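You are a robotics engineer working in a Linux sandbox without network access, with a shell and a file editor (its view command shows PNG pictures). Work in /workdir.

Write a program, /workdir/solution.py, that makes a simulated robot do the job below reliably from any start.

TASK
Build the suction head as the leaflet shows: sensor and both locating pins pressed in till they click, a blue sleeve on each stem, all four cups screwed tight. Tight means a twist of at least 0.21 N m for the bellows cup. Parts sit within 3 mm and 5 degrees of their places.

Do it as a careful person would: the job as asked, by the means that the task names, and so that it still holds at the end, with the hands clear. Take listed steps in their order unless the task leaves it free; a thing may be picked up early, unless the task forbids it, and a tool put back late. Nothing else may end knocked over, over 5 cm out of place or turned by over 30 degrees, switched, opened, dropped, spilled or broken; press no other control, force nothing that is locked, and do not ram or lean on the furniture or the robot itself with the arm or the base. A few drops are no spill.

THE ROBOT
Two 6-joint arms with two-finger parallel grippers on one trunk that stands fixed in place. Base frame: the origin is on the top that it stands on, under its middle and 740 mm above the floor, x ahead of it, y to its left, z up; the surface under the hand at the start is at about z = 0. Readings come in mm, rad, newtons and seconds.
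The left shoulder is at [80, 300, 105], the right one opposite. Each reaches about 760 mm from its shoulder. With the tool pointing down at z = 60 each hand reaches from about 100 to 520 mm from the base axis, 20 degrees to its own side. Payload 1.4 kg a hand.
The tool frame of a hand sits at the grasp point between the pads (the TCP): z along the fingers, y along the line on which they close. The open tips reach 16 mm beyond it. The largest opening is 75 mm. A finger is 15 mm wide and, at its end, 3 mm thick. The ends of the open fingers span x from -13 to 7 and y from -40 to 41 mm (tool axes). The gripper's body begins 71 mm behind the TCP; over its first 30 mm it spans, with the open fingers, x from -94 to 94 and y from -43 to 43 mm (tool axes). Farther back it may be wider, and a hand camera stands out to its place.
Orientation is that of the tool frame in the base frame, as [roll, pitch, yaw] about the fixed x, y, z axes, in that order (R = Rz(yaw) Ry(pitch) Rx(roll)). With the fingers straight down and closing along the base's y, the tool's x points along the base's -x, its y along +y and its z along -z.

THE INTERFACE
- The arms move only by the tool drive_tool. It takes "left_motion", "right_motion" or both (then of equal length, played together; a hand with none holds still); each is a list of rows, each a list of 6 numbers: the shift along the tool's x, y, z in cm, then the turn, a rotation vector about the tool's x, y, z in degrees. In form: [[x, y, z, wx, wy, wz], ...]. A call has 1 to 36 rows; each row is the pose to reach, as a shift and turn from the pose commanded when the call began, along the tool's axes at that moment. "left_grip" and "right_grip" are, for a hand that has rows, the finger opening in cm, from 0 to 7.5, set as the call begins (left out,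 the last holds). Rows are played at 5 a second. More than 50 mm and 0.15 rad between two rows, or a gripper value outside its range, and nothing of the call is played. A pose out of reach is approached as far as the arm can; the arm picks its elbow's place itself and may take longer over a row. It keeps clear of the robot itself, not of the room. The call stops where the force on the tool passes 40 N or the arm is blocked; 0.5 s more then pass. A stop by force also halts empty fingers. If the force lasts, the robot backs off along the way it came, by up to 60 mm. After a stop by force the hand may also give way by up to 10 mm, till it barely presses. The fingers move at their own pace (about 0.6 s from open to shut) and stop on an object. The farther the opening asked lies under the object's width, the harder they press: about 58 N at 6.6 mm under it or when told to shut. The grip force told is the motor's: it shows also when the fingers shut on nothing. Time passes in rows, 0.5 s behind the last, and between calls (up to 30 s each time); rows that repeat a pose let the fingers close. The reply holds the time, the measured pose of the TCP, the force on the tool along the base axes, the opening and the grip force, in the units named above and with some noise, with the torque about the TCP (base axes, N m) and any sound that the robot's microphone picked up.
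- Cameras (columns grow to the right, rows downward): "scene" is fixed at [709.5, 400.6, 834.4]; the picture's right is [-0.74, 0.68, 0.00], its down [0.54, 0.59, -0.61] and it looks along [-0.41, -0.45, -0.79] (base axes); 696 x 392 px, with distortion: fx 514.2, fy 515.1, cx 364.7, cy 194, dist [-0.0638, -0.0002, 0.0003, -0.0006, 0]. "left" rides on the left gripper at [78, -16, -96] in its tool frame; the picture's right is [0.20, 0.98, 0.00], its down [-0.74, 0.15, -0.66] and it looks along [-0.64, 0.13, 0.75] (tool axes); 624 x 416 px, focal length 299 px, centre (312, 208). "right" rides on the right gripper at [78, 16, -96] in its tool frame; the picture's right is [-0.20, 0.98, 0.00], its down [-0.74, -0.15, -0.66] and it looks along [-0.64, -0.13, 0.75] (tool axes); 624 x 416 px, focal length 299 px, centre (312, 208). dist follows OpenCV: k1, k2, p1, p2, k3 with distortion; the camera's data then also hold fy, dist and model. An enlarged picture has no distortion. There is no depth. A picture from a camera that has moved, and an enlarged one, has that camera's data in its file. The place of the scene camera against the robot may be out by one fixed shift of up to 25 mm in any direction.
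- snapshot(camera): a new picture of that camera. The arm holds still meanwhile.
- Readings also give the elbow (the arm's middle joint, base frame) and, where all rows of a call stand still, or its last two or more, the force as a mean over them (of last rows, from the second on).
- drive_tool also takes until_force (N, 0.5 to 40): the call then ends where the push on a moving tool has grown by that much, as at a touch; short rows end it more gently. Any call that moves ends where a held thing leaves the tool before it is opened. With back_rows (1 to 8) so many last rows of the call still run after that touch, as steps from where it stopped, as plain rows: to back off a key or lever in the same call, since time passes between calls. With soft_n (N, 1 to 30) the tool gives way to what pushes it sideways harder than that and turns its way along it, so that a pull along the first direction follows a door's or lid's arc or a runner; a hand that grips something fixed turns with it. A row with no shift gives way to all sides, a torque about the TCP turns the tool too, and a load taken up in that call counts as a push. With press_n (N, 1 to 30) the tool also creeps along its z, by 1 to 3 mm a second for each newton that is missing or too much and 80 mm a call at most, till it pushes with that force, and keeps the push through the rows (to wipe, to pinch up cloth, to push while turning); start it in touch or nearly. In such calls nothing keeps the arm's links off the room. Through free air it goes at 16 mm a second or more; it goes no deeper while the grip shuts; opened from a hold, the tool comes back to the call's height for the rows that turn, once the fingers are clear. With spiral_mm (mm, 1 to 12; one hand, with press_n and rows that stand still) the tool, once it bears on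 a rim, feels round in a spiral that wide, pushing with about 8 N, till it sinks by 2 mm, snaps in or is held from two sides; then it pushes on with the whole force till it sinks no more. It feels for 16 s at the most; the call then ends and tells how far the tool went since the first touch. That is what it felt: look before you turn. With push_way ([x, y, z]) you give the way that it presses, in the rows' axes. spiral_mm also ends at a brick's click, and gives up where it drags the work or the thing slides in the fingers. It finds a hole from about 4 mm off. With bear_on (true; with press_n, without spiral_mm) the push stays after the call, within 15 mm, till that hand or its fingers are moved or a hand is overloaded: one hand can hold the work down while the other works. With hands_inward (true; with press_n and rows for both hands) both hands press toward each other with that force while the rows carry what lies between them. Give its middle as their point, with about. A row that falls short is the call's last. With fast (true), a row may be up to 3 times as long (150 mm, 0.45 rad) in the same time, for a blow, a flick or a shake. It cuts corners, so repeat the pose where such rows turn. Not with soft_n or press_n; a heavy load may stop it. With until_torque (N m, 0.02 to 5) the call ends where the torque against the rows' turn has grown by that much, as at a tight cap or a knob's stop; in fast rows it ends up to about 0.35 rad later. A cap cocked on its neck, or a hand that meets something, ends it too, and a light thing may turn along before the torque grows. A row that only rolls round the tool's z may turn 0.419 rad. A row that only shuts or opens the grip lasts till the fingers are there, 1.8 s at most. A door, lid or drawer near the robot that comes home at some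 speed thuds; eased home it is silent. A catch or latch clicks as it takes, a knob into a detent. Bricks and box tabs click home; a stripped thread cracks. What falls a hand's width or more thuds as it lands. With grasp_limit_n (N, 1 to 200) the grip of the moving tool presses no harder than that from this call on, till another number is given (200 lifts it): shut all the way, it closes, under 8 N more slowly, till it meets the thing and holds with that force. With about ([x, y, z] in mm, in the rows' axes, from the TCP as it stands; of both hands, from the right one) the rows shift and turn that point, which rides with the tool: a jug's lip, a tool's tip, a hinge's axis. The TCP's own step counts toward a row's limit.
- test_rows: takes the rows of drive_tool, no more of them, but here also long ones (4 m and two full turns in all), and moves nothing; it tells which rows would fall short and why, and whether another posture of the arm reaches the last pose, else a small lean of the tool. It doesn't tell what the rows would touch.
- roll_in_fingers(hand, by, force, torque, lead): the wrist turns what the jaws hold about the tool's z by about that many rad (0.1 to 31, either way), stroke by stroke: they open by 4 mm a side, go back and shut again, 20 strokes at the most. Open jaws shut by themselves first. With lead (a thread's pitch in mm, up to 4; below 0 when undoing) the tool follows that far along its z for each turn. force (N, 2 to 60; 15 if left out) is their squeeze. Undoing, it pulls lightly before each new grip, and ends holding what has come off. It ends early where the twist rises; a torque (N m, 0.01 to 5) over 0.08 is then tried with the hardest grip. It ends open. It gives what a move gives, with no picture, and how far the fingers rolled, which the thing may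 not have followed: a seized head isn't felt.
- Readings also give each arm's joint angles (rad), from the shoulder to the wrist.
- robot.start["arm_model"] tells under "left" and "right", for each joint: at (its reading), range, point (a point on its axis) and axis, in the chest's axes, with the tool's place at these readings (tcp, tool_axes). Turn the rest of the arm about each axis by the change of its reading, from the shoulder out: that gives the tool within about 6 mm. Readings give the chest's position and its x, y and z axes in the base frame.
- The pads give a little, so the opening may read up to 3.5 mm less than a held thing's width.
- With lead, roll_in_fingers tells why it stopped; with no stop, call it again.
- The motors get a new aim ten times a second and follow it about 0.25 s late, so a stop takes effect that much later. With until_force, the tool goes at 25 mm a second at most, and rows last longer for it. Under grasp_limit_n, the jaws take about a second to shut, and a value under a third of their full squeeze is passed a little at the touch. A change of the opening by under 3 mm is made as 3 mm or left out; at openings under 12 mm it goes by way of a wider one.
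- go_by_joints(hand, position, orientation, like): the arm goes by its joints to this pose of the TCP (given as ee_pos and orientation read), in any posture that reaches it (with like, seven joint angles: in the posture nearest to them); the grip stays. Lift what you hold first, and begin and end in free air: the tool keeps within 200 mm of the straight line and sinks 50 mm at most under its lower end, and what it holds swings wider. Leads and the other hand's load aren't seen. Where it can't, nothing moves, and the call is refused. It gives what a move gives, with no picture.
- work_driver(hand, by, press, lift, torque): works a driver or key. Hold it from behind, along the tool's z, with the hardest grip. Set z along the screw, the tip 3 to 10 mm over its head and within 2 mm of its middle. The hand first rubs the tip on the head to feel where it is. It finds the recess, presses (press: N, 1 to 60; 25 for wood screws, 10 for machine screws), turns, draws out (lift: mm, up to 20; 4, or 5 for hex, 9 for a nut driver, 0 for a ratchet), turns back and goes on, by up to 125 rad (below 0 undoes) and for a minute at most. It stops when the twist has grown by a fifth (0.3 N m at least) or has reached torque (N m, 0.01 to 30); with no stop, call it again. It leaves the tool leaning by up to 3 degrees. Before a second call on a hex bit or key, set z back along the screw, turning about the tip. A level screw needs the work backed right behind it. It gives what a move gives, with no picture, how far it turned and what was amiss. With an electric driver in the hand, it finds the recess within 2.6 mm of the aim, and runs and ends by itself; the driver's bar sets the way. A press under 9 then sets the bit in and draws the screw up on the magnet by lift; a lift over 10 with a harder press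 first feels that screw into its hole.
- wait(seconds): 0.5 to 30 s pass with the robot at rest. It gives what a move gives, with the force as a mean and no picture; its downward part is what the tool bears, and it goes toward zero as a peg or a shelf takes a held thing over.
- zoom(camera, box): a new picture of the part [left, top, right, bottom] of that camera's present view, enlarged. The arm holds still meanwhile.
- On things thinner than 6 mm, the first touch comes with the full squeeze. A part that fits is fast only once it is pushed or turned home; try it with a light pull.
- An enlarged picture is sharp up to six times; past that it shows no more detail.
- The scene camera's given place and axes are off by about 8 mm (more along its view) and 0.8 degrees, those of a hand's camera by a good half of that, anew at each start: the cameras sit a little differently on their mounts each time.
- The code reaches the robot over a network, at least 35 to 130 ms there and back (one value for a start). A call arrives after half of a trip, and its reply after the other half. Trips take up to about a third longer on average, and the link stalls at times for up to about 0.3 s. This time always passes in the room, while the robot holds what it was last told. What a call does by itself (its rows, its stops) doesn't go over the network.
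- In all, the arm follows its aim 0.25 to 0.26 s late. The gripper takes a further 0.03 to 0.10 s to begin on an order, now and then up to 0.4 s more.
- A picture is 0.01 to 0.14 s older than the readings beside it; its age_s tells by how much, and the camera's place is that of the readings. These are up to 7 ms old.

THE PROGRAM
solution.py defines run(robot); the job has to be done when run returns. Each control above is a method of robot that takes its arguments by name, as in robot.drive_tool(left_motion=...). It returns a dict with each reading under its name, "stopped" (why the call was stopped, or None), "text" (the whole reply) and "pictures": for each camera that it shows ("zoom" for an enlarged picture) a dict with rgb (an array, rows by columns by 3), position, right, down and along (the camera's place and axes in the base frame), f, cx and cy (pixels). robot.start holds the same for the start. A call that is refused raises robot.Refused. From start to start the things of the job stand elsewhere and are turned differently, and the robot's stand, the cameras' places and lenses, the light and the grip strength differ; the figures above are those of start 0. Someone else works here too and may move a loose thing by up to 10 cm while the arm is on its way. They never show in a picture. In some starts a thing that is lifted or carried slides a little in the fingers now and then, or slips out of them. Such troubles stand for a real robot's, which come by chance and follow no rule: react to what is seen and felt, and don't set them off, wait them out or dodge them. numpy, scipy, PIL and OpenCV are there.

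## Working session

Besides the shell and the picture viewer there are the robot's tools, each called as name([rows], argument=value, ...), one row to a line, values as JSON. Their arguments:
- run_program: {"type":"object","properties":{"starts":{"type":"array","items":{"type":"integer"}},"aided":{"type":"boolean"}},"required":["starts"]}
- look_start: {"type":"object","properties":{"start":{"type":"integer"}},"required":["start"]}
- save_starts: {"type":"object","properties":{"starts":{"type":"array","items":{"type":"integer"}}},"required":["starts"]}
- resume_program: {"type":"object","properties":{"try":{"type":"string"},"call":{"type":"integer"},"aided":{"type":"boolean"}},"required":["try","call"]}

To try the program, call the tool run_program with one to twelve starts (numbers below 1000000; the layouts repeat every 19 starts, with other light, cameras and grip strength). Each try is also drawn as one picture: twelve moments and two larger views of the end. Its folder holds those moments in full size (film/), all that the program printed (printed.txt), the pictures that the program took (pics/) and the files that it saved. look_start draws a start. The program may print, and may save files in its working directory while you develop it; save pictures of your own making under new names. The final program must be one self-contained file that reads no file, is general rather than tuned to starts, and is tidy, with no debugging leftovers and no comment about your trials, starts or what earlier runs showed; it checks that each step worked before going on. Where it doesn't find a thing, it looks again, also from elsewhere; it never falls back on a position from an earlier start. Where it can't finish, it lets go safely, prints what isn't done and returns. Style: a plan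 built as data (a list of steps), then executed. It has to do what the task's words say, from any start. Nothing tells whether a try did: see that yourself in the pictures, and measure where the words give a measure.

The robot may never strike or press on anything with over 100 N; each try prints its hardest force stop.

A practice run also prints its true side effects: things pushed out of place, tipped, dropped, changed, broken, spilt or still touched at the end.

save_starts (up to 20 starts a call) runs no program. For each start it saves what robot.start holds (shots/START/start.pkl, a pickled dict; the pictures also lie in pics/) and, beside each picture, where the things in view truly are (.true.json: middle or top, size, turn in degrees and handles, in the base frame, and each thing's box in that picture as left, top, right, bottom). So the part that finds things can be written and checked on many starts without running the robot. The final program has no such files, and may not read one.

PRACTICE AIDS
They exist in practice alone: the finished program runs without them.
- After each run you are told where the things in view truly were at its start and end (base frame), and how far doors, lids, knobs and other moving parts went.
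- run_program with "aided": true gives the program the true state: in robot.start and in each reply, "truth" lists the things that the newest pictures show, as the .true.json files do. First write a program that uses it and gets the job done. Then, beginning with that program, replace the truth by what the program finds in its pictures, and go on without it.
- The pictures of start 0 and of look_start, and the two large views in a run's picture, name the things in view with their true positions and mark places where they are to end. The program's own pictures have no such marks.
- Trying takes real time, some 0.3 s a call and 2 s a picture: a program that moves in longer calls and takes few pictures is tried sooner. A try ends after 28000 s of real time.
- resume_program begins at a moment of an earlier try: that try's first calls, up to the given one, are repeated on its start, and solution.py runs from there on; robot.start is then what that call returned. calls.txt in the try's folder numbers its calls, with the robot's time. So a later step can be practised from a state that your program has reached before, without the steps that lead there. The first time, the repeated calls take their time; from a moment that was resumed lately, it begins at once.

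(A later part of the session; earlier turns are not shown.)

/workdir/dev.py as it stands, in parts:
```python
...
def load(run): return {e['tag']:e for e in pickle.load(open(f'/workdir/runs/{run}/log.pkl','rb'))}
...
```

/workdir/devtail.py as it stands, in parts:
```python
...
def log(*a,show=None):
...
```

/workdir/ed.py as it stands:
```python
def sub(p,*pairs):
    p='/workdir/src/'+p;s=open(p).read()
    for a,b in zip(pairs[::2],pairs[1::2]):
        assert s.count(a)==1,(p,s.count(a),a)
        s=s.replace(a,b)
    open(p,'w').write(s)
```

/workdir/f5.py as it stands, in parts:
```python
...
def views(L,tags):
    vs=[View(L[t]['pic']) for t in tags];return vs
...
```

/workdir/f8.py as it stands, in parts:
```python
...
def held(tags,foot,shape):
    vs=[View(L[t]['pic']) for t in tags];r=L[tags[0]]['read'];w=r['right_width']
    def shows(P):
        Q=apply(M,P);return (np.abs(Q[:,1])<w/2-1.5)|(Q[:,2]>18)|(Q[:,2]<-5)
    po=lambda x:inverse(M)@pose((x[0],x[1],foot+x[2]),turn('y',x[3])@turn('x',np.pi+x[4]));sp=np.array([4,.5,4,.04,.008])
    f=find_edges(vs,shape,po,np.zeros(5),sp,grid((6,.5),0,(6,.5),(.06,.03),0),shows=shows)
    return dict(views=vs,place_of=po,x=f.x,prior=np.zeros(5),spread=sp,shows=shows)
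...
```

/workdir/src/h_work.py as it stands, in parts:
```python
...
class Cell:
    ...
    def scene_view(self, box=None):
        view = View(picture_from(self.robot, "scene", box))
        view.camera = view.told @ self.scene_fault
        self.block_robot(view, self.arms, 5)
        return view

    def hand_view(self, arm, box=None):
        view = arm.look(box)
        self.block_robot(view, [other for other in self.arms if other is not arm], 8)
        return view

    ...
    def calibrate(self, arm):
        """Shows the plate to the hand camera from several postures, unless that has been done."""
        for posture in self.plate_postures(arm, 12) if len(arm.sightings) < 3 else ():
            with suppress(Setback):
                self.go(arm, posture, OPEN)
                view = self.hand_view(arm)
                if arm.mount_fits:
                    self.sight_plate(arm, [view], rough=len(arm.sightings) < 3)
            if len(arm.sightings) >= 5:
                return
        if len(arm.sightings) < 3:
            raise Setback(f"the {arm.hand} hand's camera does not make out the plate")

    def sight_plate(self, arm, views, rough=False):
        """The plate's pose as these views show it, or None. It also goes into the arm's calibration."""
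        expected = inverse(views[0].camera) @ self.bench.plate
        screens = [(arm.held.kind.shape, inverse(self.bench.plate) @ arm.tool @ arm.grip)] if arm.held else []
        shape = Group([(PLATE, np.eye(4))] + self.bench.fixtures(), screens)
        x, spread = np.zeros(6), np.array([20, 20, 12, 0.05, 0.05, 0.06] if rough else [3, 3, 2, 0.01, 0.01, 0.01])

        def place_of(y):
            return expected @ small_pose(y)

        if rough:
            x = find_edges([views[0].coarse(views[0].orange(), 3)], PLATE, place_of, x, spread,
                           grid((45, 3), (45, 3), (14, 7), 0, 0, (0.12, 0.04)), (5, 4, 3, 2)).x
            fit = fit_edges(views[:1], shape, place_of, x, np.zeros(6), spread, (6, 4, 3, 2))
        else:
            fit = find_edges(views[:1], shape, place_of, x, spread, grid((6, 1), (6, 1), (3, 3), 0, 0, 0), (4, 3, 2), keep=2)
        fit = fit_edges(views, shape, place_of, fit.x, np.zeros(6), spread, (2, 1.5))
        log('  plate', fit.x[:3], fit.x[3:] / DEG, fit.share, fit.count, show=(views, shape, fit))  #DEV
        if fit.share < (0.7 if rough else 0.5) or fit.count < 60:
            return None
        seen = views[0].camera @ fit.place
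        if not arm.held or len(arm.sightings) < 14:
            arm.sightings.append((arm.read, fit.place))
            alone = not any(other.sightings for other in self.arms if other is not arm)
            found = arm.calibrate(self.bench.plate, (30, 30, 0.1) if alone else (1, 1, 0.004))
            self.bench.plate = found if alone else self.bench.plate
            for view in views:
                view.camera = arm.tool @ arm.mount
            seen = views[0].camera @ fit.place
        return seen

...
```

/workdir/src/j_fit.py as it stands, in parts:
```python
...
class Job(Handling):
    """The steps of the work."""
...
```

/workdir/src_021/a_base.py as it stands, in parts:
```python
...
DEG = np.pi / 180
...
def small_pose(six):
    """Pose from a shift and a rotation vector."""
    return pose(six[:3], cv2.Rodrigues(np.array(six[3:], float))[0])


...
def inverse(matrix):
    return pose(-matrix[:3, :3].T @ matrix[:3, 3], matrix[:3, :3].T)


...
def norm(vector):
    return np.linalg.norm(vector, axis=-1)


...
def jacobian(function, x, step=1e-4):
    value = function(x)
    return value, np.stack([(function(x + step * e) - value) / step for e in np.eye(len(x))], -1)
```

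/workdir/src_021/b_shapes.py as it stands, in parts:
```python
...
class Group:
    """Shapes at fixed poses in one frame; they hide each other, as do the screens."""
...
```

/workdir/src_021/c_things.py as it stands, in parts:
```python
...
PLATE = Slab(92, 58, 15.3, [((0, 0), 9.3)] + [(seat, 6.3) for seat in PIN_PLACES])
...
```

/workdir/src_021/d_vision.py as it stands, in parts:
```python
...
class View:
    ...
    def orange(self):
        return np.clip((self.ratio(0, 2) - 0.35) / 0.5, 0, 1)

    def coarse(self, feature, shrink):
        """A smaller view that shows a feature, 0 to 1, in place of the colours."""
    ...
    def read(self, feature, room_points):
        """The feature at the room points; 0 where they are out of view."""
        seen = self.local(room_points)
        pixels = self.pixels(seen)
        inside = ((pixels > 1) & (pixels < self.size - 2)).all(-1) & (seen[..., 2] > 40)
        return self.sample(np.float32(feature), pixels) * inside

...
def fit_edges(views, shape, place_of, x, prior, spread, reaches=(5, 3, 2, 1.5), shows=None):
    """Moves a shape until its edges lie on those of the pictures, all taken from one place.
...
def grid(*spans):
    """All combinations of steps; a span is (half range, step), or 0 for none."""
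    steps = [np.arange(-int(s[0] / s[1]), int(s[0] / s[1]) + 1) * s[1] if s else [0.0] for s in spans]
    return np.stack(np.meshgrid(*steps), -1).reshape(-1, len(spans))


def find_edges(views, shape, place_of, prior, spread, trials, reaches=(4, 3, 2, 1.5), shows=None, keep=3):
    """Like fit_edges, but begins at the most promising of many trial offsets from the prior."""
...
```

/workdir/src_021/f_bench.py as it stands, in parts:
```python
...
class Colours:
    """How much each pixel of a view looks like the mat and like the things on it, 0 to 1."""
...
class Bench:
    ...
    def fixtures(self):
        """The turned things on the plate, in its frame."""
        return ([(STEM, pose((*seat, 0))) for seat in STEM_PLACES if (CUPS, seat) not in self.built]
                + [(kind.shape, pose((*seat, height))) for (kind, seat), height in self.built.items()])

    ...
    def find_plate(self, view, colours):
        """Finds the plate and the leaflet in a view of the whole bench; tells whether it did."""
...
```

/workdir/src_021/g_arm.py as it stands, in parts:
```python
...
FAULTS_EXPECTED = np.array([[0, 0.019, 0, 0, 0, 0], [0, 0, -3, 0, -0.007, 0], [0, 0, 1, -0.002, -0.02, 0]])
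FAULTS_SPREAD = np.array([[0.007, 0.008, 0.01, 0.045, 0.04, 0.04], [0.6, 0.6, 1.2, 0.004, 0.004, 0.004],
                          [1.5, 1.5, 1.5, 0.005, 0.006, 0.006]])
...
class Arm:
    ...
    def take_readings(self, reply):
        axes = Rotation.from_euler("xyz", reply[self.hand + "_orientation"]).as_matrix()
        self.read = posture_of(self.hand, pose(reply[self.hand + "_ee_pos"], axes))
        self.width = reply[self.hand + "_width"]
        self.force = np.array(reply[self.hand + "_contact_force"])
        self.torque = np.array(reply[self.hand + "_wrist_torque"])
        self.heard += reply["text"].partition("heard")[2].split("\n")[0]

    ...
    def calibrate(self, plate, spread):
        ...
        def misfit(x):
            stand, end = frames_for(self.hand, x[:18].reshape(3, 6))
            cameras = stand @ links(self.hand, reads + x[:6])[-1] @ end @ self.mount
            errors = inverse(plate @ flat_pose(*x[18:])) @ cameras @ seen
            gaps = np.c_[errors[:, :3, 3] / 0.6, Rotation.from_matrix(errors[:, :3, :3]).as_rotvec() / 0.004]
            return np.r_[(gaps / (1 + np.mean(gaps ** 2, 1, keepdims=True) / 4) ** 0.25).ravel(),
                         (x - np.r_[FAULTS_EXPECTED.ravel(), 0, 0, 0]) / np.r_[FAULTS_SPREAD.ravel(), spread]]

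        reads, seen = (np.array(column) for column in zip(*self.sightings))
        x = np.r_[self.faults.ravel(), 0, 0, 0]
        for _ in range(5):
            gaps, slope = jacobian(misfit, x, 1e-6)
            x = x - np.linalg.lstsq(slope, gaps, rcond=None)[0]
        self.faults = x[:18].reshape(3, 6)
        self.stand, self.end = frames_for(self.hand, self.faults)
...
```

```bash
cd /workdir && head -90 runs/021_start21/log.txt | cut -c1-170; cat show.py
```

```text
[3]   plate [32.04 16.21  5.28] [ 1.57 -3.64  3.06] 0.87 463 #1
[5]   plate [-25.27  -9.75  -6.26] [-1.58  0.86 -2.39] 0.73 406 #2
[7]   plate [19.81 19.52 -4.74] [ 2.91 -2.22  0.88] 0.59 267 #3
[9]   plate [21.57  9.83  0.37] [ 1.45 -1.22  1.82] 0.85 339 #4
[12]   plate [-6.47 -7.05 -1.22] [ 0.34 -0.48 -0.71] 0.35 155 #5
[14]   plate [-6.64  1.07 -4.32] [-0.32  0.89 -0.75] 0.34 180 #6
[16]   plate [-1.23 -7.45  0.8 ] [ 0.23 -1.89 -0.57] 0.36 198 #7
[19]   plate [-4.28 -5.25 -3.23] [ 0.4   1.45 -0.43] 0.36 189 #8
[21]   plate [-7.83 -7.04 -2.55] [-0.5   0.81 -1.22] 0.45 218 #9
[23]   plate [-2.91 -6.2  -5.69] [-0.74  2.06  0.12] 0.30 166 #10
[25]   plate [-4.58 -5.34 -5.01] [-0.06  0.33 -0.26] 0.31 156 #11
[27]   plate [-1.22 -6.24  0.87] [-1.29 -0.76 -0.67] 0.22 119 #12
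[33] scene [ 24.52 -13.06  17.45] [ 0.64 -0.25 -1.51] 0.89
[34] plate [ 373.07 -201.25   58.  ] -43.14 8
[35] sensor right [ 547. -281.    8.] lean 0 tip 0 slant 0 heading -106 cost 2.70
[38]   holder [17.7   5.3  -0.55 -0.  ] 0.53 234 #13
[38]   part sensor [ 530.37 -273.34    7.45] 0.00 [-0.16 -0.44 -0.3   0.  ] 0.42 122 #14
[40]   holder [-0.01  0.08 -0.6   0.  ] 0.53 235 #15
[40]   part sensor [ 530.32 -273.41    7.4 ] 0.00 [-0.22 -0.47 -0.31  0.  ] 0.41 119 #16
[40] SETBACK sensor (0, 0) the sensor is not as it was
[43] sensor right [ 530. -273.    7.] lean 0 tip 0 slant 0 heading -105 cost 5.47
[46]   holder [-0.39  0.41 -0.19 -0.  ] 0.66 310 #17
[46]   part sensor [ 530.34 -273.97    7.81] 0.00 [-0.06 -0.34 -0.36  0.  ] 0.52 158 #18
[51]   holder [-1.13  1.46 -0.43 -0.  ] 0.60 284 #19
[51]   part sensor [ 530.2  -275.81    7.57] 0.00 [-0.05 -0.32 -0.23  0.  ] 0.48 147 #20
[51]   poised [ 0.54 -0.24  0.63]
[52]   down [-1.54  2.63 -1.98] [ 0.4 -0.4  1.3]
[53]   closed 22.50 [0.5 0.2 0.8]
[57]   grip [ 0.43 -0.26 -0.82] [ 0.12 -0.29] 0.58 152 | [ 0.56 -0.27 -0.99] [ 0.16 -0.22] 0.59 #21
[57]   plate [-3.54 -6.89  1.01] [-0.72  0.61  0.85] 0.20 74 #22
[57]   foot [-7.51 -3.39 32.84] [1.15 1.37]
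[61]   grip [ 0.38 -0.28 -0.79] [ 0.05 -0.19] 0.53 140 | [ 0.47 -0.29 -0.9 ] [ 0.04 -0.15] 0.54 #23
[61]   plate [-5.73 -6.08  0.02] [-0.58  0.51  0.42] 0.23 78 #24
[61]   foot [ 0.75 -0.35  2.17] [0.18 0.02]
[65]   grip [ 0.44 -0.3  -0.85] [ 0.03 -0.21] 0.53 137 | [ 0.52 -0.32 -0.95] [-0.04 -0.2 ] 0.54 #25
[65]   plate [ 0.01 -6.29 -0.42] [-0.76  0.08 -1.34] 0.30 100 #26
[65]   foot [0.71 0.69 4.59] [-0.18 -0.16]
[69]   grip [ 0.41 -0.27 -0.82] [-0.07 -0.24] 0.53 137 | [ 0.51 -0.31 -0.95] [-0.11 -0.21] 0.53 #27
[69]   plate [ 0.49 -6.48 -0.02] [-0.15  0.45  0.24] 0.21 69 #28
[69]   foot [ 0.38 -0.16  3.79] [-0.2   0.09]
[70]   lowered 5.00 1.00 [ 0.21 -0.01 -2.46] [-0.23 -0.15] [ 2.4 -0.4  5.2] 
[71]   lowered 8.00 1.00 [ 0.64 -0.22 -2.73] [-0.39 -0.39] [2.3 0.2 7.2] 
[71] ! missed sensor
[72]   lowered -8.00 0.00 [ 1.74 -0.61  8.55] [-0.49 -0.47] [ 0.   0.  -0.9] 
[77]   grip [ 0.51 -0.3  -0.94] [-0.05 -0.24] 0.57 148 | [ 0.68 -0.35 -1.16] [-0.1  -0.16] 0.57 #29
[77]   plate [-5.63 -6.76  0.16] [-1.41  0.33 -1.19] 0.34 146 #30
[77]   foot [ 0.77 -0.2  30.38] [-0.05  0.01]
[81]   grip [ 0.43 -0.25 -0.86] [-0.11 -0.2 ] 0.53 139 | [ 0.5  -0.3  -0.96] [-0.18 -0.14] 0.54 #31
[81]   plate [-4.   -5.96  0.28] [-1.52 -0.55 -1.5 ] 0.31 97 #32
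[81]   foot [ 0.12 -0.89  2.41] [-0.16  0.33]
[85]   grip [ 0.42 -0.24 -0.84] [-0.14 -0.21] 0.54 141 | [ 0.47 -0.28 -0.93] [-0.2  -0.17] 0.55 #33
[85]   plate [-1.85 -6.    0.04] [-1.21 -0.27 -1.38] 0.30 93 #34
[85]   foot [ 0.36 -0.82  2.38] [-0.15  0.15]
[89]   grip [-0.3  -0.09 -0.51] [-0.    0.58] 0.52 137 | [ 0.44 -0.28 -0.89] [-0.26 -0.17] 0.54 #35
[89]   plate [-6.   -6.01  0.29] [-0.78 -0.51 -1.39] 0.31 92 #36
[89]   foot [-0.3  -1.86  1.79] [0.5  0.86]
[93]   grip [ 0.4  -0.26 -0.78] [-0.14 -0.25] 0.53 138 | [ 0.47 -0.3  -0.87] [-0.23 -0.24] 0.54 #37
[93]   plate [-0.64 -5.95  0.3 ] [-1.01 -0.12 -1.4 ] 0.34 108 #38
[93]   foot [ 0.49 -0.66  4.39] [-0.5  -0.48]
[94]   lowered 5.00 1.00 [ 1.7   2.07 -2.03] [-0.6  -1.06] [1.6 0.5 3.3] 
[95]   lowered 8.00 1.00 [ 1.81  2.22 -2.17] [-0.76 -1.12] [ 1.2 -0.2  5.7] 
[95] ! missed sensor
[96]   lowered -8.00 0.00 [ 4.29  4.41 10.87] [-0.99 -1.79] [ 1.2 -0.9 -1.5] 
[101]   grip [ 0.53 -0.24 -0.95] [-0.17 -0.22] 0.58 151 | [ 0.61 -0.29 -1.06] [-0.24 -0.17] 0.59 #39
[101]   plate [-1.95 -5.04 -2.39] [-0.95  0.57 -0.44] 0.20 95 #40
[101]   foot [-1.21  0.42 32.93] [-0.   -0.52]
[105]   grip [-0.3  -0.08 -0.49] [-0.04  0.58] 0.52 138 | [-0.27 -0.09 -0.56] [-0.05  0.6 ] 0.52 #41
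[105]   plate [-6.06 -5.93  0.04] [-0.23  0.76  0.6 ] 0.23 76 #42
[105]   foot [-0.84 -2.05  2.41] [0.47 0.88]
[109]   grip [-0.29 -0.07 -0.5 ] [-0.12  0.59] 0.55 146 | [-0.24 -0.08 -0.56] [-0.12  0.61] 0.54 #43
[109]   plate [ 1.05 -6.19 -0.16] [-1.13 -0.33 -1.38] 0.28 90 #44
[109]   foot [-0.11 -1.51  2.25] [-0.17  0.29]
[113]   grip [ 0.44 -0.24 -0.83] [-0.21 -0.24] 0.54 141 | [ 0.52 -0.29 -0.95] [-0.3  -0.18] 0.56 #45
[113]   plate [-5.98 -6.15  0.43] [-0.44  0.25  0.59] 0.23 78 #46
[113]   foot [0.72 0.18 3.43] [-0.4 -0.7]
[114]   lowered 5.00 1.00 [ 1.32  1.02 -2.21] [-0.5 -0.9] [2.  0.4 4.9] 
[115]   lowered 8.00 1.00 [ 0.88  1.31 -2.35] [-0.57 -1.05] [3.5 0.5 8. ] 
[115] ! missed sensor
[116]   lowered -8.00 0.00 [2.41 1.45 9.29] [-0.77 -1.21] [ 0.6  0.4 -2.1] 
[121]   grip [ 0.51 -0.26 -0.94] [-0.19 -0.24] 0.55 144 | [ 0.64 -0.29 -1.11] [-0.26 -0.17] 0.57 #47
[121]   plate [-4.5  -5.79 -0.09] [-0.75  0.19  0.32] 0.20 87 #48
[121]   foot [ 0.26  0.75 31.93] [ 0.01 -0.  ]
[125]   grip [-0.36 -0.08 -0.4 ] [-0.08  0.52] 0.51 134 | [ 0.55 -0.31 -1.02] [-0.32 -0.12] 0.52 #49
[125]   plate [-8.43 -5.59  0.55] [-1.43 -0.11 -1.49] 0.35 106 #50
[125]   foot [-1.08 -2.43  2.69] [0.45 0.63]
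[129]   grip [ 0.48 -0.22 -0.91] [-0.23 -0.19] 0.51 132 | [ 0.54 -0.31 -1.01] [-0.39 -0.1 ] 0.53 #51
[129]   plate [-4.39 -5.94 -0.69] [-1.66  0.66 -1.52] 0.34 110 #52
[129]   foot [ 0.58 -0.06  2.32] [-0.42 -0.31]
[130]   lowered 5.00 1.00 [ 1.25  1.28 -2.44] [-0.5  -0.52] [2.  0.4 5.5] 
[131]   lowered 8.00 1.00 [ 1.33  1.24 -2.65] [-0.52 -0.58] [1.6 0.  6.7] 
import sys,cv2,numpy as np
# show.py RUN n1 n2 ... -> v/a.png (each overlay scaled to width W)
run=sys.argv[1];W=1100;ims=[]
for n in sys.argv[2:]:
    im=cv2.imread(f'/workdir/runs/{run}/f{int(n):03}.jpg');s=W/1872;im=cv2.resize(im,None,fx=s,fy=s,interpolation=cv2.INTER_AREA)
    c=np.zeros((im.shape[0],W,3),np.uint8);c[:,:im.shape[1]]=im[:,:W];cv2.putText(c,n,(5,20),0,.7,(255,0,255),2);ims.append(c)
cv2.imwrite('/workdir/v/a.png',np.vstack(ims))
```

```bash
cd /workdir && grep -n -B12 -A3 'missed' runs/021_start29/log.txt | grep -E 'lowered|missed|foot|sensor' | cut -c1-170 | head -50;  grep -n -B22 -A12 'SETBACK' runs/021_start33/log.txt | cut -c1-260
```

```text
25-[45]   foot [ 0.04 -1.77  1.63] [0.53 0.52]
28-[49]   foot [ 1.55 -1.8   4.1 ] [-0.17 -0.02]
31-[53]   foot [-0.92 -0.42  2.69] [ 0.13 -0.1 ]
34-[57]   foot [-1.   -1.44  2.84] [ 0.06 -0.16]
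35-[60]   lowered 5.00 1.00 [-0.55 -1.6  -1.49] [0.07 0.3 ] [ 0.1 -0.8  7.2] 
36-[61]   lowered 8.00 1.00 [-0.62 -1.53 -1.6 ] [0.07 0.3 ] [-0.1 -0.4  7.2] 
37:[61] ! missed sensor
38-[62]   lowered -8.00 0.00 [ 1.7   0.16 11.46] [-0.   -0.06] [-0.5  0.2 -2.1] 
47-[75]   foot [-0.88 -0.41  2.49] [0.25 0.21]
50-[79]   foot [ 0.34 -1.11  2.45] [-0.02 -0.47]
53-[83]   foot [1.74 0.31 4.91] [-0.09 -0.37]
56-[87]   foot [-0.63 -0.17  3.13] [-0.02  0.2 ]
57-[88]   lowered 5.00 1.00 [-1.58 -0.76 -1.19] [0.08 0.35] [0.1 0.5 5.3] 
58:[88] ! missed sensor
59-[89]   lowered -8.00 0.00 [-1.14 -1.56 10.92] [0.15 0.24] [-0.9  0.9 -0.7] 
68-[102]   foot [-2.1  -1.45  1.77] [0.62 0.82]
71-[106]   foot [ 2.37 -0.22  4.67] [-0.61 -1.4 ]
74-[110]   foot [-0.73 -1.43  1.96] [0.83 1.33]
77-[114]   foot [-0.62 -0.35  4.87] [-0.79 -1.15]
78-[117]   lowered 5.00 1.00 [-0.4  -1.48 -1.34] [0.34 0.25] [-0.3  0.1  6.4] 
79:[117] ! missed sensor
80-[118]   lowered -8.00 0.00 [ 0.74 -1.03 11.23] [-0.1  -0.56] [ 1.1 -0.7 -0.6] 
89-[131]   foot [ 1.59 -0.43  4.89] [-0.62 -0.74]
92-[135]   foot [-0.04 -1.47  4.8 ] [-0.05 -0.23]
95-[139]   foot [-0.64 -1.7   2.64] [0.57 0.61]
98-[143]   foot [ 0.78 -0.99  3.34] [-0.23 -0.61]
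99-[146]   lowered 5.00 1.00 [-1.28 -1.13 -1.04] [0.56 0.26] [0.6 0.8 7. ] 
100:[146] ! missed sensor
101-[147]   lowered -8.00 0.00 [-0.59 -0.23  8.98] [0.38 0.04] [-0.3  0.2 -1.3] 
110-[160]   foot [0.39 1.12 4.83] [-0.13 -0.56]
113-[164]   foot [-0.17 -0.82  3.76] [-0.01 -0.14]
116-[168]   foot [-1.29 -0.26  3.56] [0.32 0.44]
119-[172]   foot [-0.48 -0.73  2.99] [0.2 0.4]
120-[173]   lowered 5.00 1.00 [-0.23 -1.5  -1.01] [0.21 0.4 ] [0.6 0.4 5.1] 
121:[173] ! missed sensor
122-[174]   lowered -8.00 0.00 [ 0.47 -2.64 11.71] [0.07 0.15] [ 0.3 -0.1 -1.5] 
186-[271]   plate [-0.32  0.94  0.46] [-0.15  0.18  0.05] 0.70 372 #93
187-[271]   foot [ 0.02 -0.7   1.5 ] [-0.01  0.34]
188-[275]   grip [ 0.23 -0.03 -0.32] [-0.04  0.07] 0.89 125 | [ 0.25 -0.03 -0.34] [-0.05  0.08] 0.90 #94
189-[275]   plate [-0.09  0.6   0.84] [-0.07  0.17 -0.01] 0.68 355 #95
190-[275]   foot [-1.65 -0.14  1.23] [ 0.4  -0.15]
191-[279]   grip [ 0.24 -0.06 -0.38] [-0.08  0.13] 0.93 130 | [ 0.26 -0.07 -0.42] [-0.12  0.15] 0.94 #96
192-[279]   plate [-0.18  0.76  0.73] [-0.06  0.21  0.05] 0.71 386 #97
193-[279]   foot [ 1.39 -0.97  2.53] [-0.28  0.13]
194-[283]   grip [ 0.24 -0.06 -0.39] [-0.05  0.12] 0.94 131 | [ 0.26 -0.07 -0.42] [-0.08  0.13] 0.94 #98
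195-[283]   plate [-0.36  0.87  0.55] [-0.04  0.16  0.05] 0.68 367 #99
196-[283]   foot [-0.58  0.68  2.45] [-0.13  0.06]
197-[287]   grip [ 0.24 -0.05 -0.39] [-0.06  0.12] 0.93 130 | [ 0.27 -0.06 -0.43] [-0.09  0.14] 0.93 #100
198-[287]   plate [-0.34  0.63  0.84] [-0.03  0.11  0.09] 0.72 398 #101
199-[287]   foot [0.5  0.48 2.14] [-0.11 -0.21]
200-[288]   lowered 5.00 1.00 [-0.54  0.66 -4.77] [-0.07 -0.09] [ 0.8 -1.1  0. ] 
201-[289]   lowered 27 0.00 [-0.13  0.6  -9.21] [-0.96 -0.91] [ 2.5 -0.6 13.6] 
202-[290]   lowered 30 1 [  0.49   0.6  -30.45] [-0.88 -0.29] [ 1.6 -0.6  3.9] 
203-[295]   plate [ 0.79 -0.09  0.69] [-0.07  0.08 -0.03] 0.63 369 #102
204-[295]   on seat 0.00 [ 0.11  0.28 -0.18] 0.96 140 #103
205-[295] checked sleeve -0.18
206-[296] sleeve right [ 262. -201.    0.] lean -14 tip 0 slant 0 heading -106 cost 10.14
207-[299]   part sleeve [ 262.34 -201.27    0.  ] 0.00 [-0.33  0.14 -0.7   0.  ] 0.97 139 #104
208:[302] SETBACK sleeve (68, 36) the right arm stopped: stopped in row 7 (right hand): the force on the tool passed its limit at 42 N (the readings are from after the stop); the commanded pose is now the measured one
209-[305] sleeve right [ 262. -201.   -1.] lean -14 tip 0 slant 0 heading -106 cost 12.91
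210-[309]   part sleeve [ 262.02 -201.13   -0.7 ] 0.00 [-0.41 -0.07 -0.59  0.  ] 0.94 136 #105
211-[314]   part sleeve [ 261.6  -201.2    -0.59] 0.00 [ 0.27 -0.19 -0.69  0.  ] 0.99 83 #106
212-[314]   poised [ 0.27 -0.04  0.08]
213-[315]   down [ 0.21 -0.32 -1.04] [ 0.7 -0.9  1. ]
214-[316]   closed 19.50 [-0.3  1.   1.9]
215-[320]   grip [-0.25 -0.05  0.06] [ 0.1  -1.63] 0.91 125 | [-0.26 -0.04  0.09] [ 0.15 -1.67] 0.91 #107
216-[320]   plate [ 0.89 -0.8   0.11] [ 0.31 -0.2   0.04] 0.79 623 #108
217-[320]   foot [ 0.6  2.2 27.1] [-0.67  1.51]
218-[324]   grip [-0.26 -0.05  0.08] [ 0.07 -1.63] 0.91 125 | [-0.28 -0.04  0.14] [ 0.11 -1.66] 0.91 #109
219-[324]   plate [ 1.28 -0.29  0.21] [ 0.47 -0.19 -0.11] 0.80 512 #110
220-[324]   foot [2.14 0.25 4.63] [-0.46 -0.07]
```

```bash
cd /workdir && python - <<'EOF'
import cv2,numpy as np
ims=[cv2.resize(cv2.imread(f'runs/021_start21/f{n:03}.jpg'),None,fx=.75,fy=.75,interpolation=cv2.INTER_AREA) for n in range(1,7)]
for n,im in enumerate(ims,1): cv2.putText(im,str(n),(5,25),0,.9,(255,0,255),2)
cv2.imwrite('v/a.png',np.vstack([np.hstack(ims[i:i+2]) for i in (0,2,4)]))
EOF
```

```text
(no output)
```

View /workdir/v/a.png

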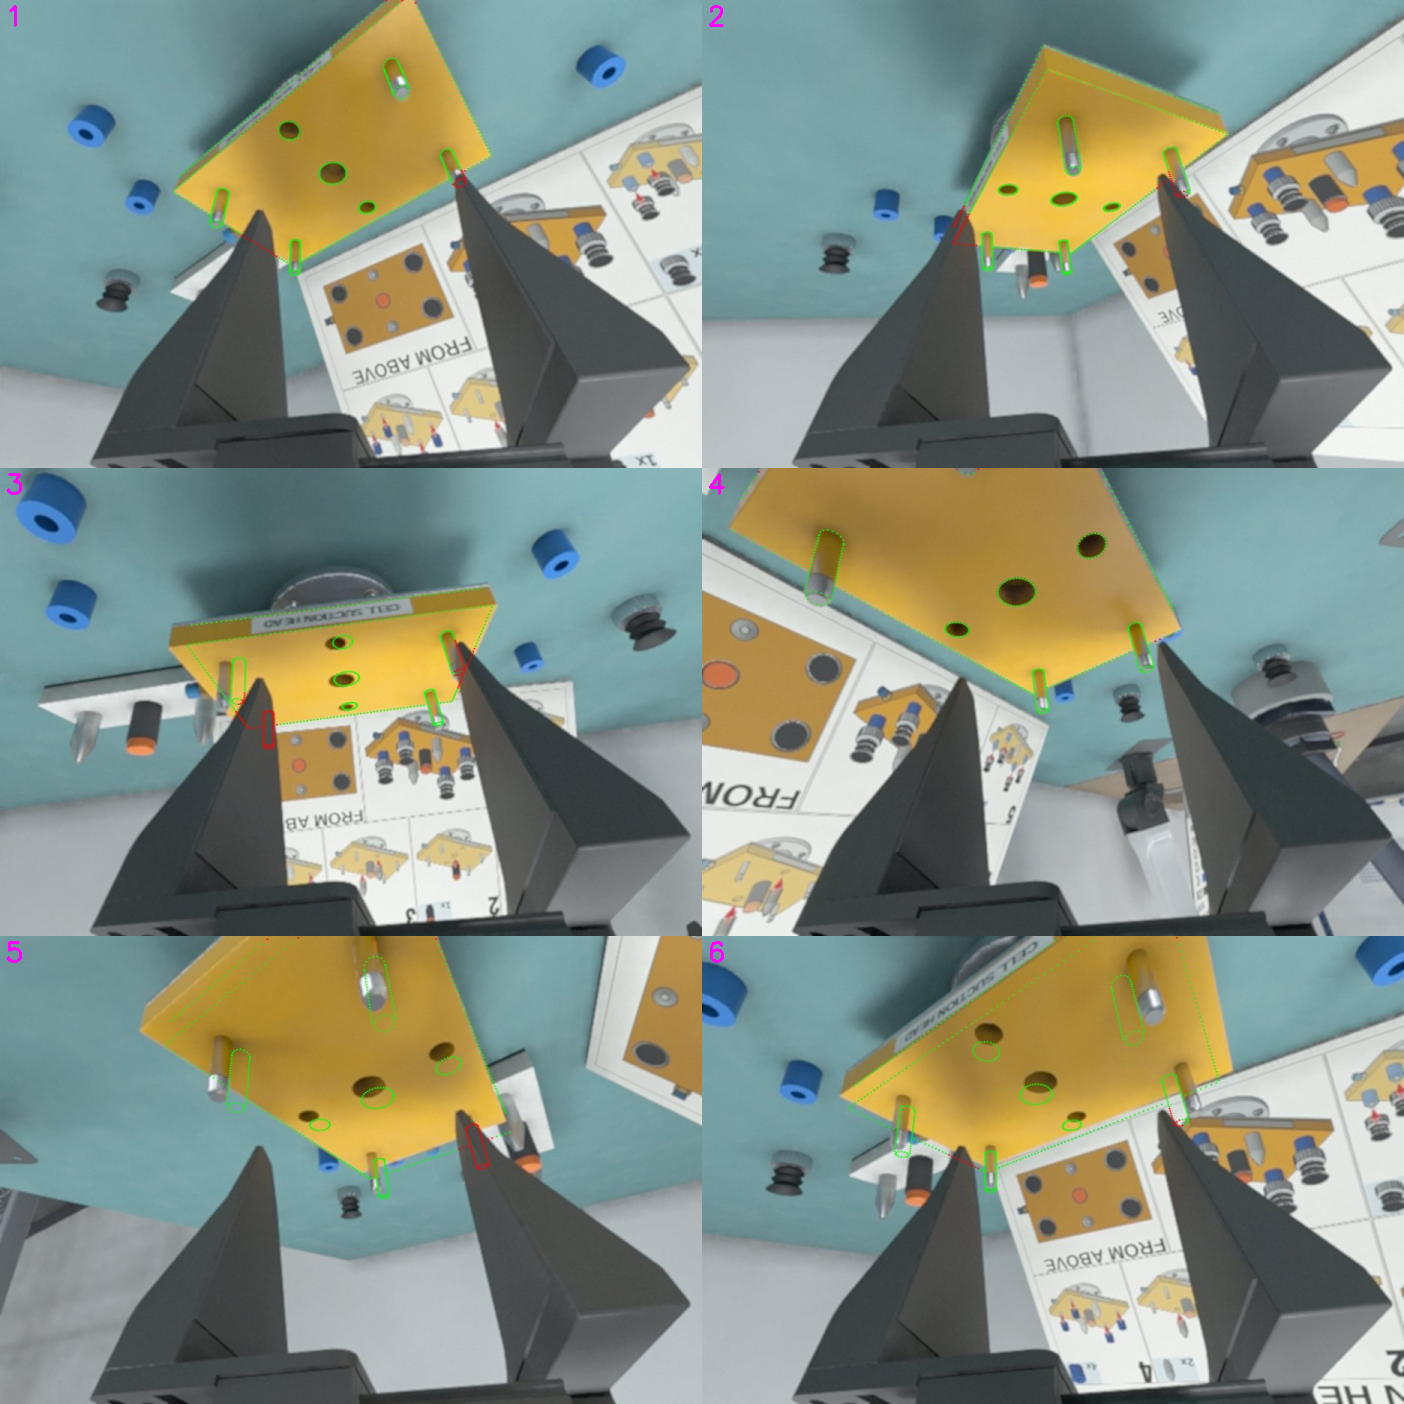

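```bash
cd /workdir && cat replay.py; cat > q17.py <<'EOF'
import glob,re,numpy as np,sys
for f in sorted(sum([glob.glob(f'runs/{r}_*/log.txt') for r in sys.argv[1:]],[])):
    L=[l for l in open(f).read().split('\n') if '   plate' in l]
    sh=np.array([float(l.split(']')[-1].split()[0]) for l in L])
    x=np.array([np.linalg.norm([float(v) for v in re.findall(r'\[([^\]]*)\]',l)[1].split()]) for l in L])
    print(f[5:-8],len(L),'first',x[:6].round(0),sh[:6],'fail',(sh<.5).sum(),'min',np.sort(sh[5:])[:3],'max x',np.sort(x[5:])[-2:].round(1))
EOF
python q17.py 020 021
```

```text
import pickle,sys,os,types,numpy as np
class Halt(BaseException): pass
def replay(run,upto):
    """state of the run's own program just before call upto+1; returns (namespace, job, records)"""
    st,rec=pickle.load(open(f'/workdir/runs/{run}/rec.pkl','rb'));G={'__name__':'sol'}
    exec(open(f'/workdir/runs/{run}/solution.py').read().split('\nimport time,pickle')[0],G);G['log']=lambda *a,**k:None;G['DUMP']={}
    box={}
    class R:
        start=st;n=0
        class Refused(Exception):pass
        def __getattr__(s,name):
            def f(**k):
                if s.n>=upto: raise Halt
                assert rec[s.n][0]==name,(s.n,name,rec[s.n][0]);s.n+=1;return rec[s.n-1][2]
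            return f
    J=G['Job'];i=J.__init__
    def init(s,r): box['job']=s;i(s,r)
    J.__init__=init
    try:G['run'](R())
    except Halt:pass
    np.set_printoptions(precision=2,suppress=True,linewidth=200)
    return G,box['job'],rec
020_start0 90 first [25. 25. 18. 18. 15.  7.] [0.89 0.5  0.49 0.91 0.83 0.86] fail 1 min [0.6  0.61 0.63] max x [13.6 31.6]
020_start11 66 first [21. 15. 13.  6.  1.  2.] [0.85 0.51 0.87 0.86 0.9  0.83] fail 0 min [0.55 0.56 0.6 ] max x [1.8 2.3]
020_start12 5 first [27. 19. 13.  5.  1.] [0.87 0.9  0.79 0.94 0.9 ] fail 0 min [] max x []
020_start15 67 first [14. 11.  3.  1.  0.  1.] [0.9  0.74 0.77 0.88 0.86 0.85] fail 0 min [0.55 0.59 0.59] max x [1.7 2.2]
020_start16 84 first [20. 15.  9.  7.  1.  2.] [0.88 0.88 0.6  0.9  0.92 0.86] fail 0 min [0.5  0.55 0.63] max x [1.7 2. ]
020_start18 66 first [25. 20. 12.  6.  1.  1.] [0.88 0.77 0.81 0.91 0.91 0.9 ] fail 0 min [0.57 0.6  0.6 ] max x [1.4 1.6]
020_start20 61 first [8. 2. 1. 1. 1. 0.] [0.9  0.88 0.86 0.9  0.9  0.87] fail 0 min [0.53 0.57 0.6 ] max x [2. 2.]
020_start26 58 first [16. 12.  3.  1.  0.  1.] [0.92 0.93 0.88 0.87 0.91 0.9 ] fail 0 min [0.56 0.63 0.64] max x [2.1 2.3]
020_start28 83 first [24. 16. 10.  1.  1.  1.] [0.87 0.92 0.91 0.93 0.9  0.91] fail 0 min [0.59 0.6  0.66] max x [1.8 1.8]
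020_start36 71 first [13.  4.  2.  1.  1.  1.] [0.91 0.86 0.81 0.91 0.93 0.88] fail 0 min [0.56 0.57 0.58] max x [2.1 2.3]
020_start5 67 first [12. 15.  3.  1.  2.  2.] [0.89 0.47 0.86 0.88 0.91 0.82] fail 1 min [0.57 0.57 0.58] max x [2.1 3. ]
020_start8 71 first [20. 17. 10.  1.  1.  1.] [0.9  0.9  0.91 0.87 0.92 0.92] fail 0 min [0.54 0.58 0.61] max x [1.8 1.9]
021_start12 79 first [27. 20. 13.  6.  1.  1.] [0.86 0.9  0.81 0.94 0.9  0.91] fail 0 min [0.58 0.6  0.61] max x [1.7 1.9]
021_start19 69 first [31. 27. 23. 21.  6.  7.] [0.89 0.49 0.87 0.91 0.35 0.45] fail 4 min [0.4  0.45 0.54] max x [17.2 31.4]
021_start21 272 first [36. 28. 28. 24. 10.  8.] [0.87 0.73 0.59 0.85 0.35 0.34] fail 268 min [0.17 0.18 0.18] max x [10.1 10.8]
021_start22 77 first [20. 11.  3.  0.  1. 12.] [0.89 0.88 0.89 0.91 0.89 0.92] fail 1 min [0.49 0.58 0.58] max x [ 4.9 11.9]
021_start23 74 first [10.  5.  4.  1.  1.  1.] [0.91 0.8  0.89 0.77 0.89 0.88] fail 2 min [0.46 0.48 0.5 ] max x [2.9 6.3]
021_start25 73 first [16.  9.  1.  1.  2.  2.] [0.87 0.79 0.78 0.89 0.84 0.87] fail 0 min [0.51 0.52 0.52] max x [1.7 1.8]
021_start27 63 first [19. 12.  4.  1.  1.  0.] [0.86 0.88 0.85 0.89 0.91 0.85] fail 1 min [0.49 0.54 0.59] max x [1.4 1.5]
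021_start29 98 first [10.  3.  2.  1.  0.  1.] [0.87 0.86 0.83 0.91 0.89 0.93] fail 0 min [0.61 0.61 0.61] max x [1.9 2.3]
021_start31 76 first [24. 18.  8.  1.  0.  1.] [0.88 0.86 0.91 0.93 0.92 0.9 ] fail 0 min [0.64 0.64 0.65] max x [2.  2.1]
021_start32 62 first [23. 17. 17.  7. 10.  1.] [0.86 0.86 0.54 0.48 0.89 0.8 ] fail 1 min [0.57 0.59 0.63] max x [1.8 1.9]
021_start33 71 first [17. 10.  1.  1.  1.  0.] [0.89 0.9  0.92 0.9  0.9  0.93] fail 0 min [0.61 0.63 0.67] max x [1.5 1.6]
021_start35 78 first [25. 20. 18. 15.  8.  2.] [0.89 0.71 0.42 0.91 0.82 0.78] fail 1 min [0.52 0.52 0.53] max x [2.  2.1]
```

```bash
cd /workdir && python - <<'EOF'
from ed import sub
sub('g_arm.py','''            return np.r_[(gaps / (1 + np.mean(gaps ** 2, 1, keepdims=True) / 4) ** 0.25).ravel(),
                         (x - np.r_[FAULTS_EXPECTED.ravel(), 0, 0, 0]) / np.r_[FAULTS_SPREAD.ravel(), spread]]

        reads, seen = (np.array(column) for column in zip(*self.sightings))
        x = np.r_[self.faults.ravel(), 0, 0, 0]
        for _ in range(5):
            gaps, slope = jacobian(misfit, x, 1e-6)
            x = x - np.linalg.lstsq(slope, gaps, rcond=None)[0]
''','''            return np.r_[(gaps * trust).ravel(),
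                         (x - np.r_[FAULTS_EXPECTED.ravel(), 0, 0, 0]) / np.r_[FAULTS_SPREAD.ravel(), spread]]

        reads, seen = (np.array(column) for column in zip(*self.sightings))
        x, trust = np.r_[self.faults.ravel(), 0, 0, 0], np.ones((len(reads), 1))
        for _ in range(6):
            gaps, slope = jacobian(misfit, x, 1e-6)
            x = x - np.linalg.lstsq(slope, gaps, rcond=None)[0]
            left = misfit(x)[:-len(x)].reshape(-1, 6) / trust
            trust = (1 + np.mean(left ** 2, 1, keepdims=True) / 4) ** -0.4
''')
EOF
cat > q18.py <<'EOF'
from dev import *
import dev,types,glob
for f in sorted(sum([glob.glob(f'runs/{r}*') for r in sys.argv[1:]],[])):
    st,rec=pickle.load(open(f+'/rec.pkl','rb'));cur=[None];R=types.SimpleNamespace(start=st,snapshot=lambda camera:cur[0]);J=Job(R);B=J.bench;out=[]
    dev.log=lambda *a,show=None:out.append(f'{norm(a[1]):.0f}/{a[3]:.2f}')
    for n,k,o in rec[:60]:
        for a in J.arms:
            if n=='drive_tool' and a.hand+'_motion' in k: a.take_readings(o)
        cur[0]=o
        if n=='snapshot' and k['camera']=='scene':
            if B.plate is not None: break
            v=J.scene_view();B.find_plate(v,Colours(v))
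        elif n=='snapshot':
            a=[a for a in J.arms if a.hand==k['camera']][0];J.sight_plate(a,[J.hand_view(a)],rough=len(a.sightings)<3)
    print(f[5:],*out,B.plate[:2,3])
EOF
timeout 570 python q18.py 020 021
```

```text
020_start0 25/0.89 4/0.87 2/0.88 1/0.91 0/0.83 1/0.86 1/0.88 [360.11 -68.12]
020_start11 21/0.85 7/0.50 1/0.87 1/0.86 1/0.90 2/0.83 [ 357.8  -193.78]
020_start12 27/0.87 2/0.90 2/0.79 1/0.94 1/0.90 [ 367.49 -239.34]
020_start15 14/0.90 3/0.74 2/0.77 1/0.88 0/0.87 [ 359.19 -191.19]
020_start16 20/0.88 1/0.89 2/0.60 1/0.90 1/0.92 2/0.86 [ 358.58 -191.9 ]
020_start18 25/0.88 2/0.77 1/0.81 0/0.91 1/0.91 [318.38 209.38]
020_start20 8/0.90 1/0.88 1/0.86 1/0.91 1/0.91 [ 318.17 -291.3 ]
020_start26 16/0.92 2/0.93 3/0.88 1/0.87 0/0.90 [ 359.62 -192.27]
020_start28 24/0.87 2/0.92 2/0.91 1/0.93 1/0.90 [ 359.19 -191.33]
020_start36 13/0.91 2/0.86 2/0.81 1/0.90 1/0.93 [ 367.09 -239.1 ]
020_start5 12/0.89 1/0.86 21/0.54 1/0.88 1/0.91 2/0.81 [ 357.59 -193.19]
020_start8 20/0.90 3/0.91 3/0.91 1/0.86 1/0.92 [ 360.16 -190.7 ]
021_start12 27/0.86 3/0.90 2/0.81 1/0.94 1/0.90 [ 367.46 -239.61]
021_start19 31/0.89 4/0.88 3/0.87 1/0.91 1/0.87 1/0.84 1/0.84 2/0.87 1/0.91 [359.61 -67.99]
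021_start21 36/0.87 0/0.73 20/0.51 1/0.85 2/0.86 2/0.78 1/0.83 2/0.75 1/0.83 1/0.79 2/0.89 1/0.88 [ 357.61 -194.25]
021_start22 20/0.89 2/0.88 2/0.89 0/0.91 1/0.89 [299.11  66.34]
021_start23 10/0.91 2/0.80 4/0.90 0/0.75 1/0.90 [319.14 107.91]
021_start25 16/0.87 30/0.50 2/0.78 2/0.89 1/0.84 [ 358.4 -192.7]
021_start27 19/0.86 3/0.89 2/0.85 1/0.89 1/0.91 [ 359.43 -191.19]
021_start29 10/0.87 1/0.86 2/0.84 1/0.91 0/0.90 [ 358.74 -191.38]
021_start31 24/0.88 3/0.85 1/0.90 1/0.93 0/0.93 [ 367.93 -239.72]
021_start32 23/0.86 3/0.87 2/0.88 1/0.91 1/0.89 1/0.79 1/0.91 [ 358.03 -191.69]
021_start33 17/0.89 1/0.90 1/0.91 1/0.90 1/0.90 [ 358.46 -191.9 ]
021_start35 25/0.89 2/0.71 18/0.43 1/0.91 1/0.82 2/0.78 [ 358.17 -191.77]
```

```bash
cd /workdir && python - <<'EOF'
from ed import sub
sub('h_work.py','''                    self.sight_plate(arm, [view], rough=len(arm.sightings) < 3)
''','''                    self.sight_plate(arm, [view])
''','''    def sight_plate(self, arm, views, rough=False):
        """The plate's pose as these views show it, or None. It also goes into the arm's calibration."""
        expected = inverse(views[0].camera) @ self.bench.plate
        screens = [(arm.held.kind.shape, inverse(self.bench.plate) @ arm.tool @ arm.grip)] if arm.held else []
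        shape = Group([(PLATE, np.eye(4))] + self.bench.fixtures(), screens)
        x, spread = np.zeros(6), np.array([20, 20, 12, 0.05, 0.05, 0.06] if rough else [3, 3, 2, 0.01, 0.01, 0.01])

        def place_of(y):
            return expected @ small_pose(y)

        if rough:
            x = find_edges([views[0].coarse(views[0].orange(), 3)], PLATE, place_of, x, spread,
                           grid((45, 3), (45, 3), (14, 7), 0, 0, (0.12, 0.04)), (5, 4, 3, 2)).x
            fit = fit_edges(views[:1], shape, place_of, x, np.zeros(6), spread, (6, 4, 3, 2))
        else:
            fit = find_edges(views[:1], shape, place_of, x, spread, grid((6, 1), (6, 1), (3, 3), 0, 0, 0), (4, 3, 2), keep=2)
        fit = fit_edges(views, shape, place_of, fit.x, np.zeros(6), spread, (2, 1.5))
        log('  plate', fit.x[:3], fit.x[3:] / DEG, fit.share, fit.count, show=(views, shape, fit))  #DEV
        if fit.share < (0.7 if rough else 0.5) or fit.count < 60:
            return None
        seen = views[0].camera @ fit.place
        if not arm.held or len(arm.sightings) < 14:
''','''    def fit_plate(self, arm, views):
        """The plate's pose in the camera's frame, or None. If it is not where expected, it is sought farther."""
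        def place_of(x):
            return expected @ small_pose(x)

        def tried(x, spread, least):
            nearby = grid((6, 1), (6, 1), (3, 3), 0, 0, 0)
            fit = find_edges(views[:1], shape, place_of, x, spread, nearby, (5, 4, 3, 2), keep=2)
            fit = fit_edges(views, shape, place_of, fit.x, np.zeros(6), spread, (2, 1.5))
            log('  plate', fit.x[:3], fit.x[3:] / DEG, fit.share, fit.count, show=(views, shape, fit))  #DEV
            return fit if fit.share > least and fit.count > 60 else None

        expected = inverse(views[0].camera) @ self.bench.plate
        screens = [(arm.held.kind.shape, inverse(self.bench.plate) @ arm.tool @ arm.grip)] if arm.held else []
        shape = Group([(PLATE, np.eye(4))] + self.bench.fixtures(), screens)
        narrow, wide = np.array([3, 3, 2, 0.01, 0.01, 0.01]), np.array([20, 20, 12, 0.05, 0.05, 0.06])
        fit = tried(np.zeros(6), *((narrow, 0.5) if len(arm.sightings) >= 3 else (wide, 0.72)))
        if fit is None:
            rough = find_edges([views[0].coarse(views[0].orange(), 3)], PLATE, place_of, np.zeros(6), wide,
                               grid((45, 3), (45, 3), (14, 7), 0, 0, (0.12, 0.04)), (5, 4, 3, 2))
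            fit = tried(rough.x, wide, 0.72)
        return fit and fit.place

    def sight_plate(self, arm, views):
        """The plate's pose as these views show it, or None. It also goes into the arm's calibration."""
        place = self.fit_plate(arm, views)
        if place is None:
            return None
        if not arm.held or len(arm.sightings) < 14:
''','''            arm.sightings.append((arm.read, fit.place))
''','''            arm.sightings.append((arm.read, place))
''','''            seen = views[0].camera @ fit.place
        return seen
''','''        return views[0].camera @ place
''')
EOF
sed -i 's/,rough=len(a.sightings)<3//' q18.py; timeout 500 python q18.py 020 021; cat calls.py; python calls.py 021_start33 296 304
```

```text
020_start0 2/0.28 25/0.90 4/0.87 2/0.87 1/0.91 0/0.83 1/0.86 1/0.88 [360.1  -68.11]
020_start11 12/0.31 21/0.85 0/0.87 1/0.86 1/0.86 1/0.91 2/0.82 [ 357.71 -193.77]
020_start12 8/0.41 27/0.87 2/0.90 2/0.79 1/0.94 1/0.91 [ 367.48 -239.34]
020_start15 11/0.45 14/0.91 3/0.75 2/0.77 1/0.88 0/0.87 [ 359.19 -191.2 ]
020_start16 8/0.30 20/0.88 1/0.89 2/0.86 1/0.90 1/0.92 2/0.86 [ 358.57 -191.86]
020_start18 7/0.20 25/0.88 2/0.76 2/0.86 1/0.91 1/0.91 [318.31 209.57]
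020_start20 8/0.89 1/0.88 1/0.86 1/0.91 1/0.91 [ 318.17 -291.29]
020_start26 11/0.37 16/0.92 2/0.93 3/0.88 1/0.87 0/0.90 [ 359.62 -192.26]
020_start28 11/0.35 24/0.87 2/0.92 2/0.91 1/0.93 1/0.91 [ 359.19 -191.34]
020_start36 7/0.35 13/0.91 2/0.87 2/0.82 1/0.90 1/0.93 [ 367.09 -239.1 ]
020_start5 8/0.47 12/0.89 1/0.86 1/0.86 1/0.89 1/0.91 2/0.81 [ 357.6  -193.14]
020_start8 11/0.45 20/0.91 3/0.91 3/0.91 1/0.87 1/0.91 [ 360.16 -190.71]
021_start12 3/0.36 27/0.86 3/0.90 2/0.81 1/0.94 1/0.90 [ 367.45 -239.62]
021_start19 9/0.20 31/0.89 4/0.88 3/0.87 1/0.91 1/0.87 1/0.84 1/0.84 2/0.86 1/0.91 [359.6  -67.99]
021_start21 6/0.27 36/0.87 1/0.77 2/0.74 2/0.85 1/0.87 2/0.78 1/0.83 1/0.74 1/0.81 1/0.79 1/0.88 1/0.88 [ 357.54 -194.25]
021_start22 8/0.27 20/0.89 2/0.88 2/0.88 0/0.91 1/0.89 [299.12  66.33]
021_start23 10/0.43 10/0.91 2/0.80 4/0.90 0/0.75 1/0.89 [319.13 107.91]
021_start25 9/0.37 16/0.88 2/0.80 1/0.77 1/0.90 2/0.84 [ 358.31 -192.04]
021_start27 10/0.26 19/0.87 3/0.88 2/0.86 1/0.89 1/0.89 [ 359.43 -191.2 ]
021_start29 10/0.88 1/0.86 2/0.83 1/0.92 0/0.89 [ 358.73 -191.38]
021_start31 8/0.43 24/0.88 3/0.86 1/0.90 1/0.93 0/0.93 [ 367.93 -239.72]
021_start32 8/0.30 23/0.86 3/0.86 2/0.88 1/0.91 1/0.89 1/0.79 1/0.91 [ 358.03 -191.69]
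021_start33 8/0.52 17/0.89 1/0.90 1/0.92 1/0.90 1/0.90 [ 358.46 -191.89]
021_start35 5/0.28 25/0.88 2/0.70 2/0.72 1/0.72 1/0.73 2/0.91 1/0.81 2/0.78 [ 358.48 -191.46]
import sys,pickle
exec(open('/workdir/dev.py').read())
st,rec=pickle.load(open(f'/workdir/runs/{sys.argv[1]}/rec.pkl','rb'))
for i in range(int(sys.argv[2]),int(sys.argv[3])+1):
    n,k,o=rec[i-1]
    if n=='drive_tool':
        h='left' if 'left_motion' in k else 'right';q=posture_of(h,tp(o,h))
        print(i,len(k[h+'_motion']),k.get(h+'_grip',''),np.array(k[h+'_motion'][-1]).round(1),'->',np.array(o[h+'_ee_pos']),q,np.array(o[h+'_contact_force']),o[h+'_width'],(o['stopped'] or '')[:70],o['text'].partition('heard')[2][:30].split('\n')[0])
297 33 2.9 [ 11.8   7.4   1.9 -12.9  10.7 108.3] -> [ 263.3 -201.6   88.9] [ 0.11 -0.35  2.31  1.1   0.21 -1.96] [ 1.  -0.6  0.3] 29.7  
301 18  [-1.4 -0.2  4.9  1.5 -0.4 -0.3] -> [ 262.8 -201.4   65.9] [ 0.08 -0.34  2.41  0.98  0.25 -1.91] [ -8.  -11.   24.4] 29.1  
302 15  [-0.8 -0.1  2.6  0.4 -2.1  0.8] -> [ 259.1 -201.    66.4] [ 0.08 -0.34  2.41  1.    0.26 -1.91] [ 0.3 -1.1  1. ] 29.7 stopped in row 7 (right hand): the force on the tool passed its limit  
303 2  [0. 0. 0. 0. 0. 0.] -> [ 261.  -200.6   66.8] [ 0.08 -0.34  2.41  0.99  0.26 -1.91] [-0.4 -0.4  0.6] 29.7  
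304 4  [ 0.7  0.4 -2.5 -1.5  0.5 -0.3] -> [ 263.7 -201.5   87.7] [ 0.08 -0.37  2.35  1.07  0.26 -1.92] [-0.4 -0.5 -0.6] 29.7  
```

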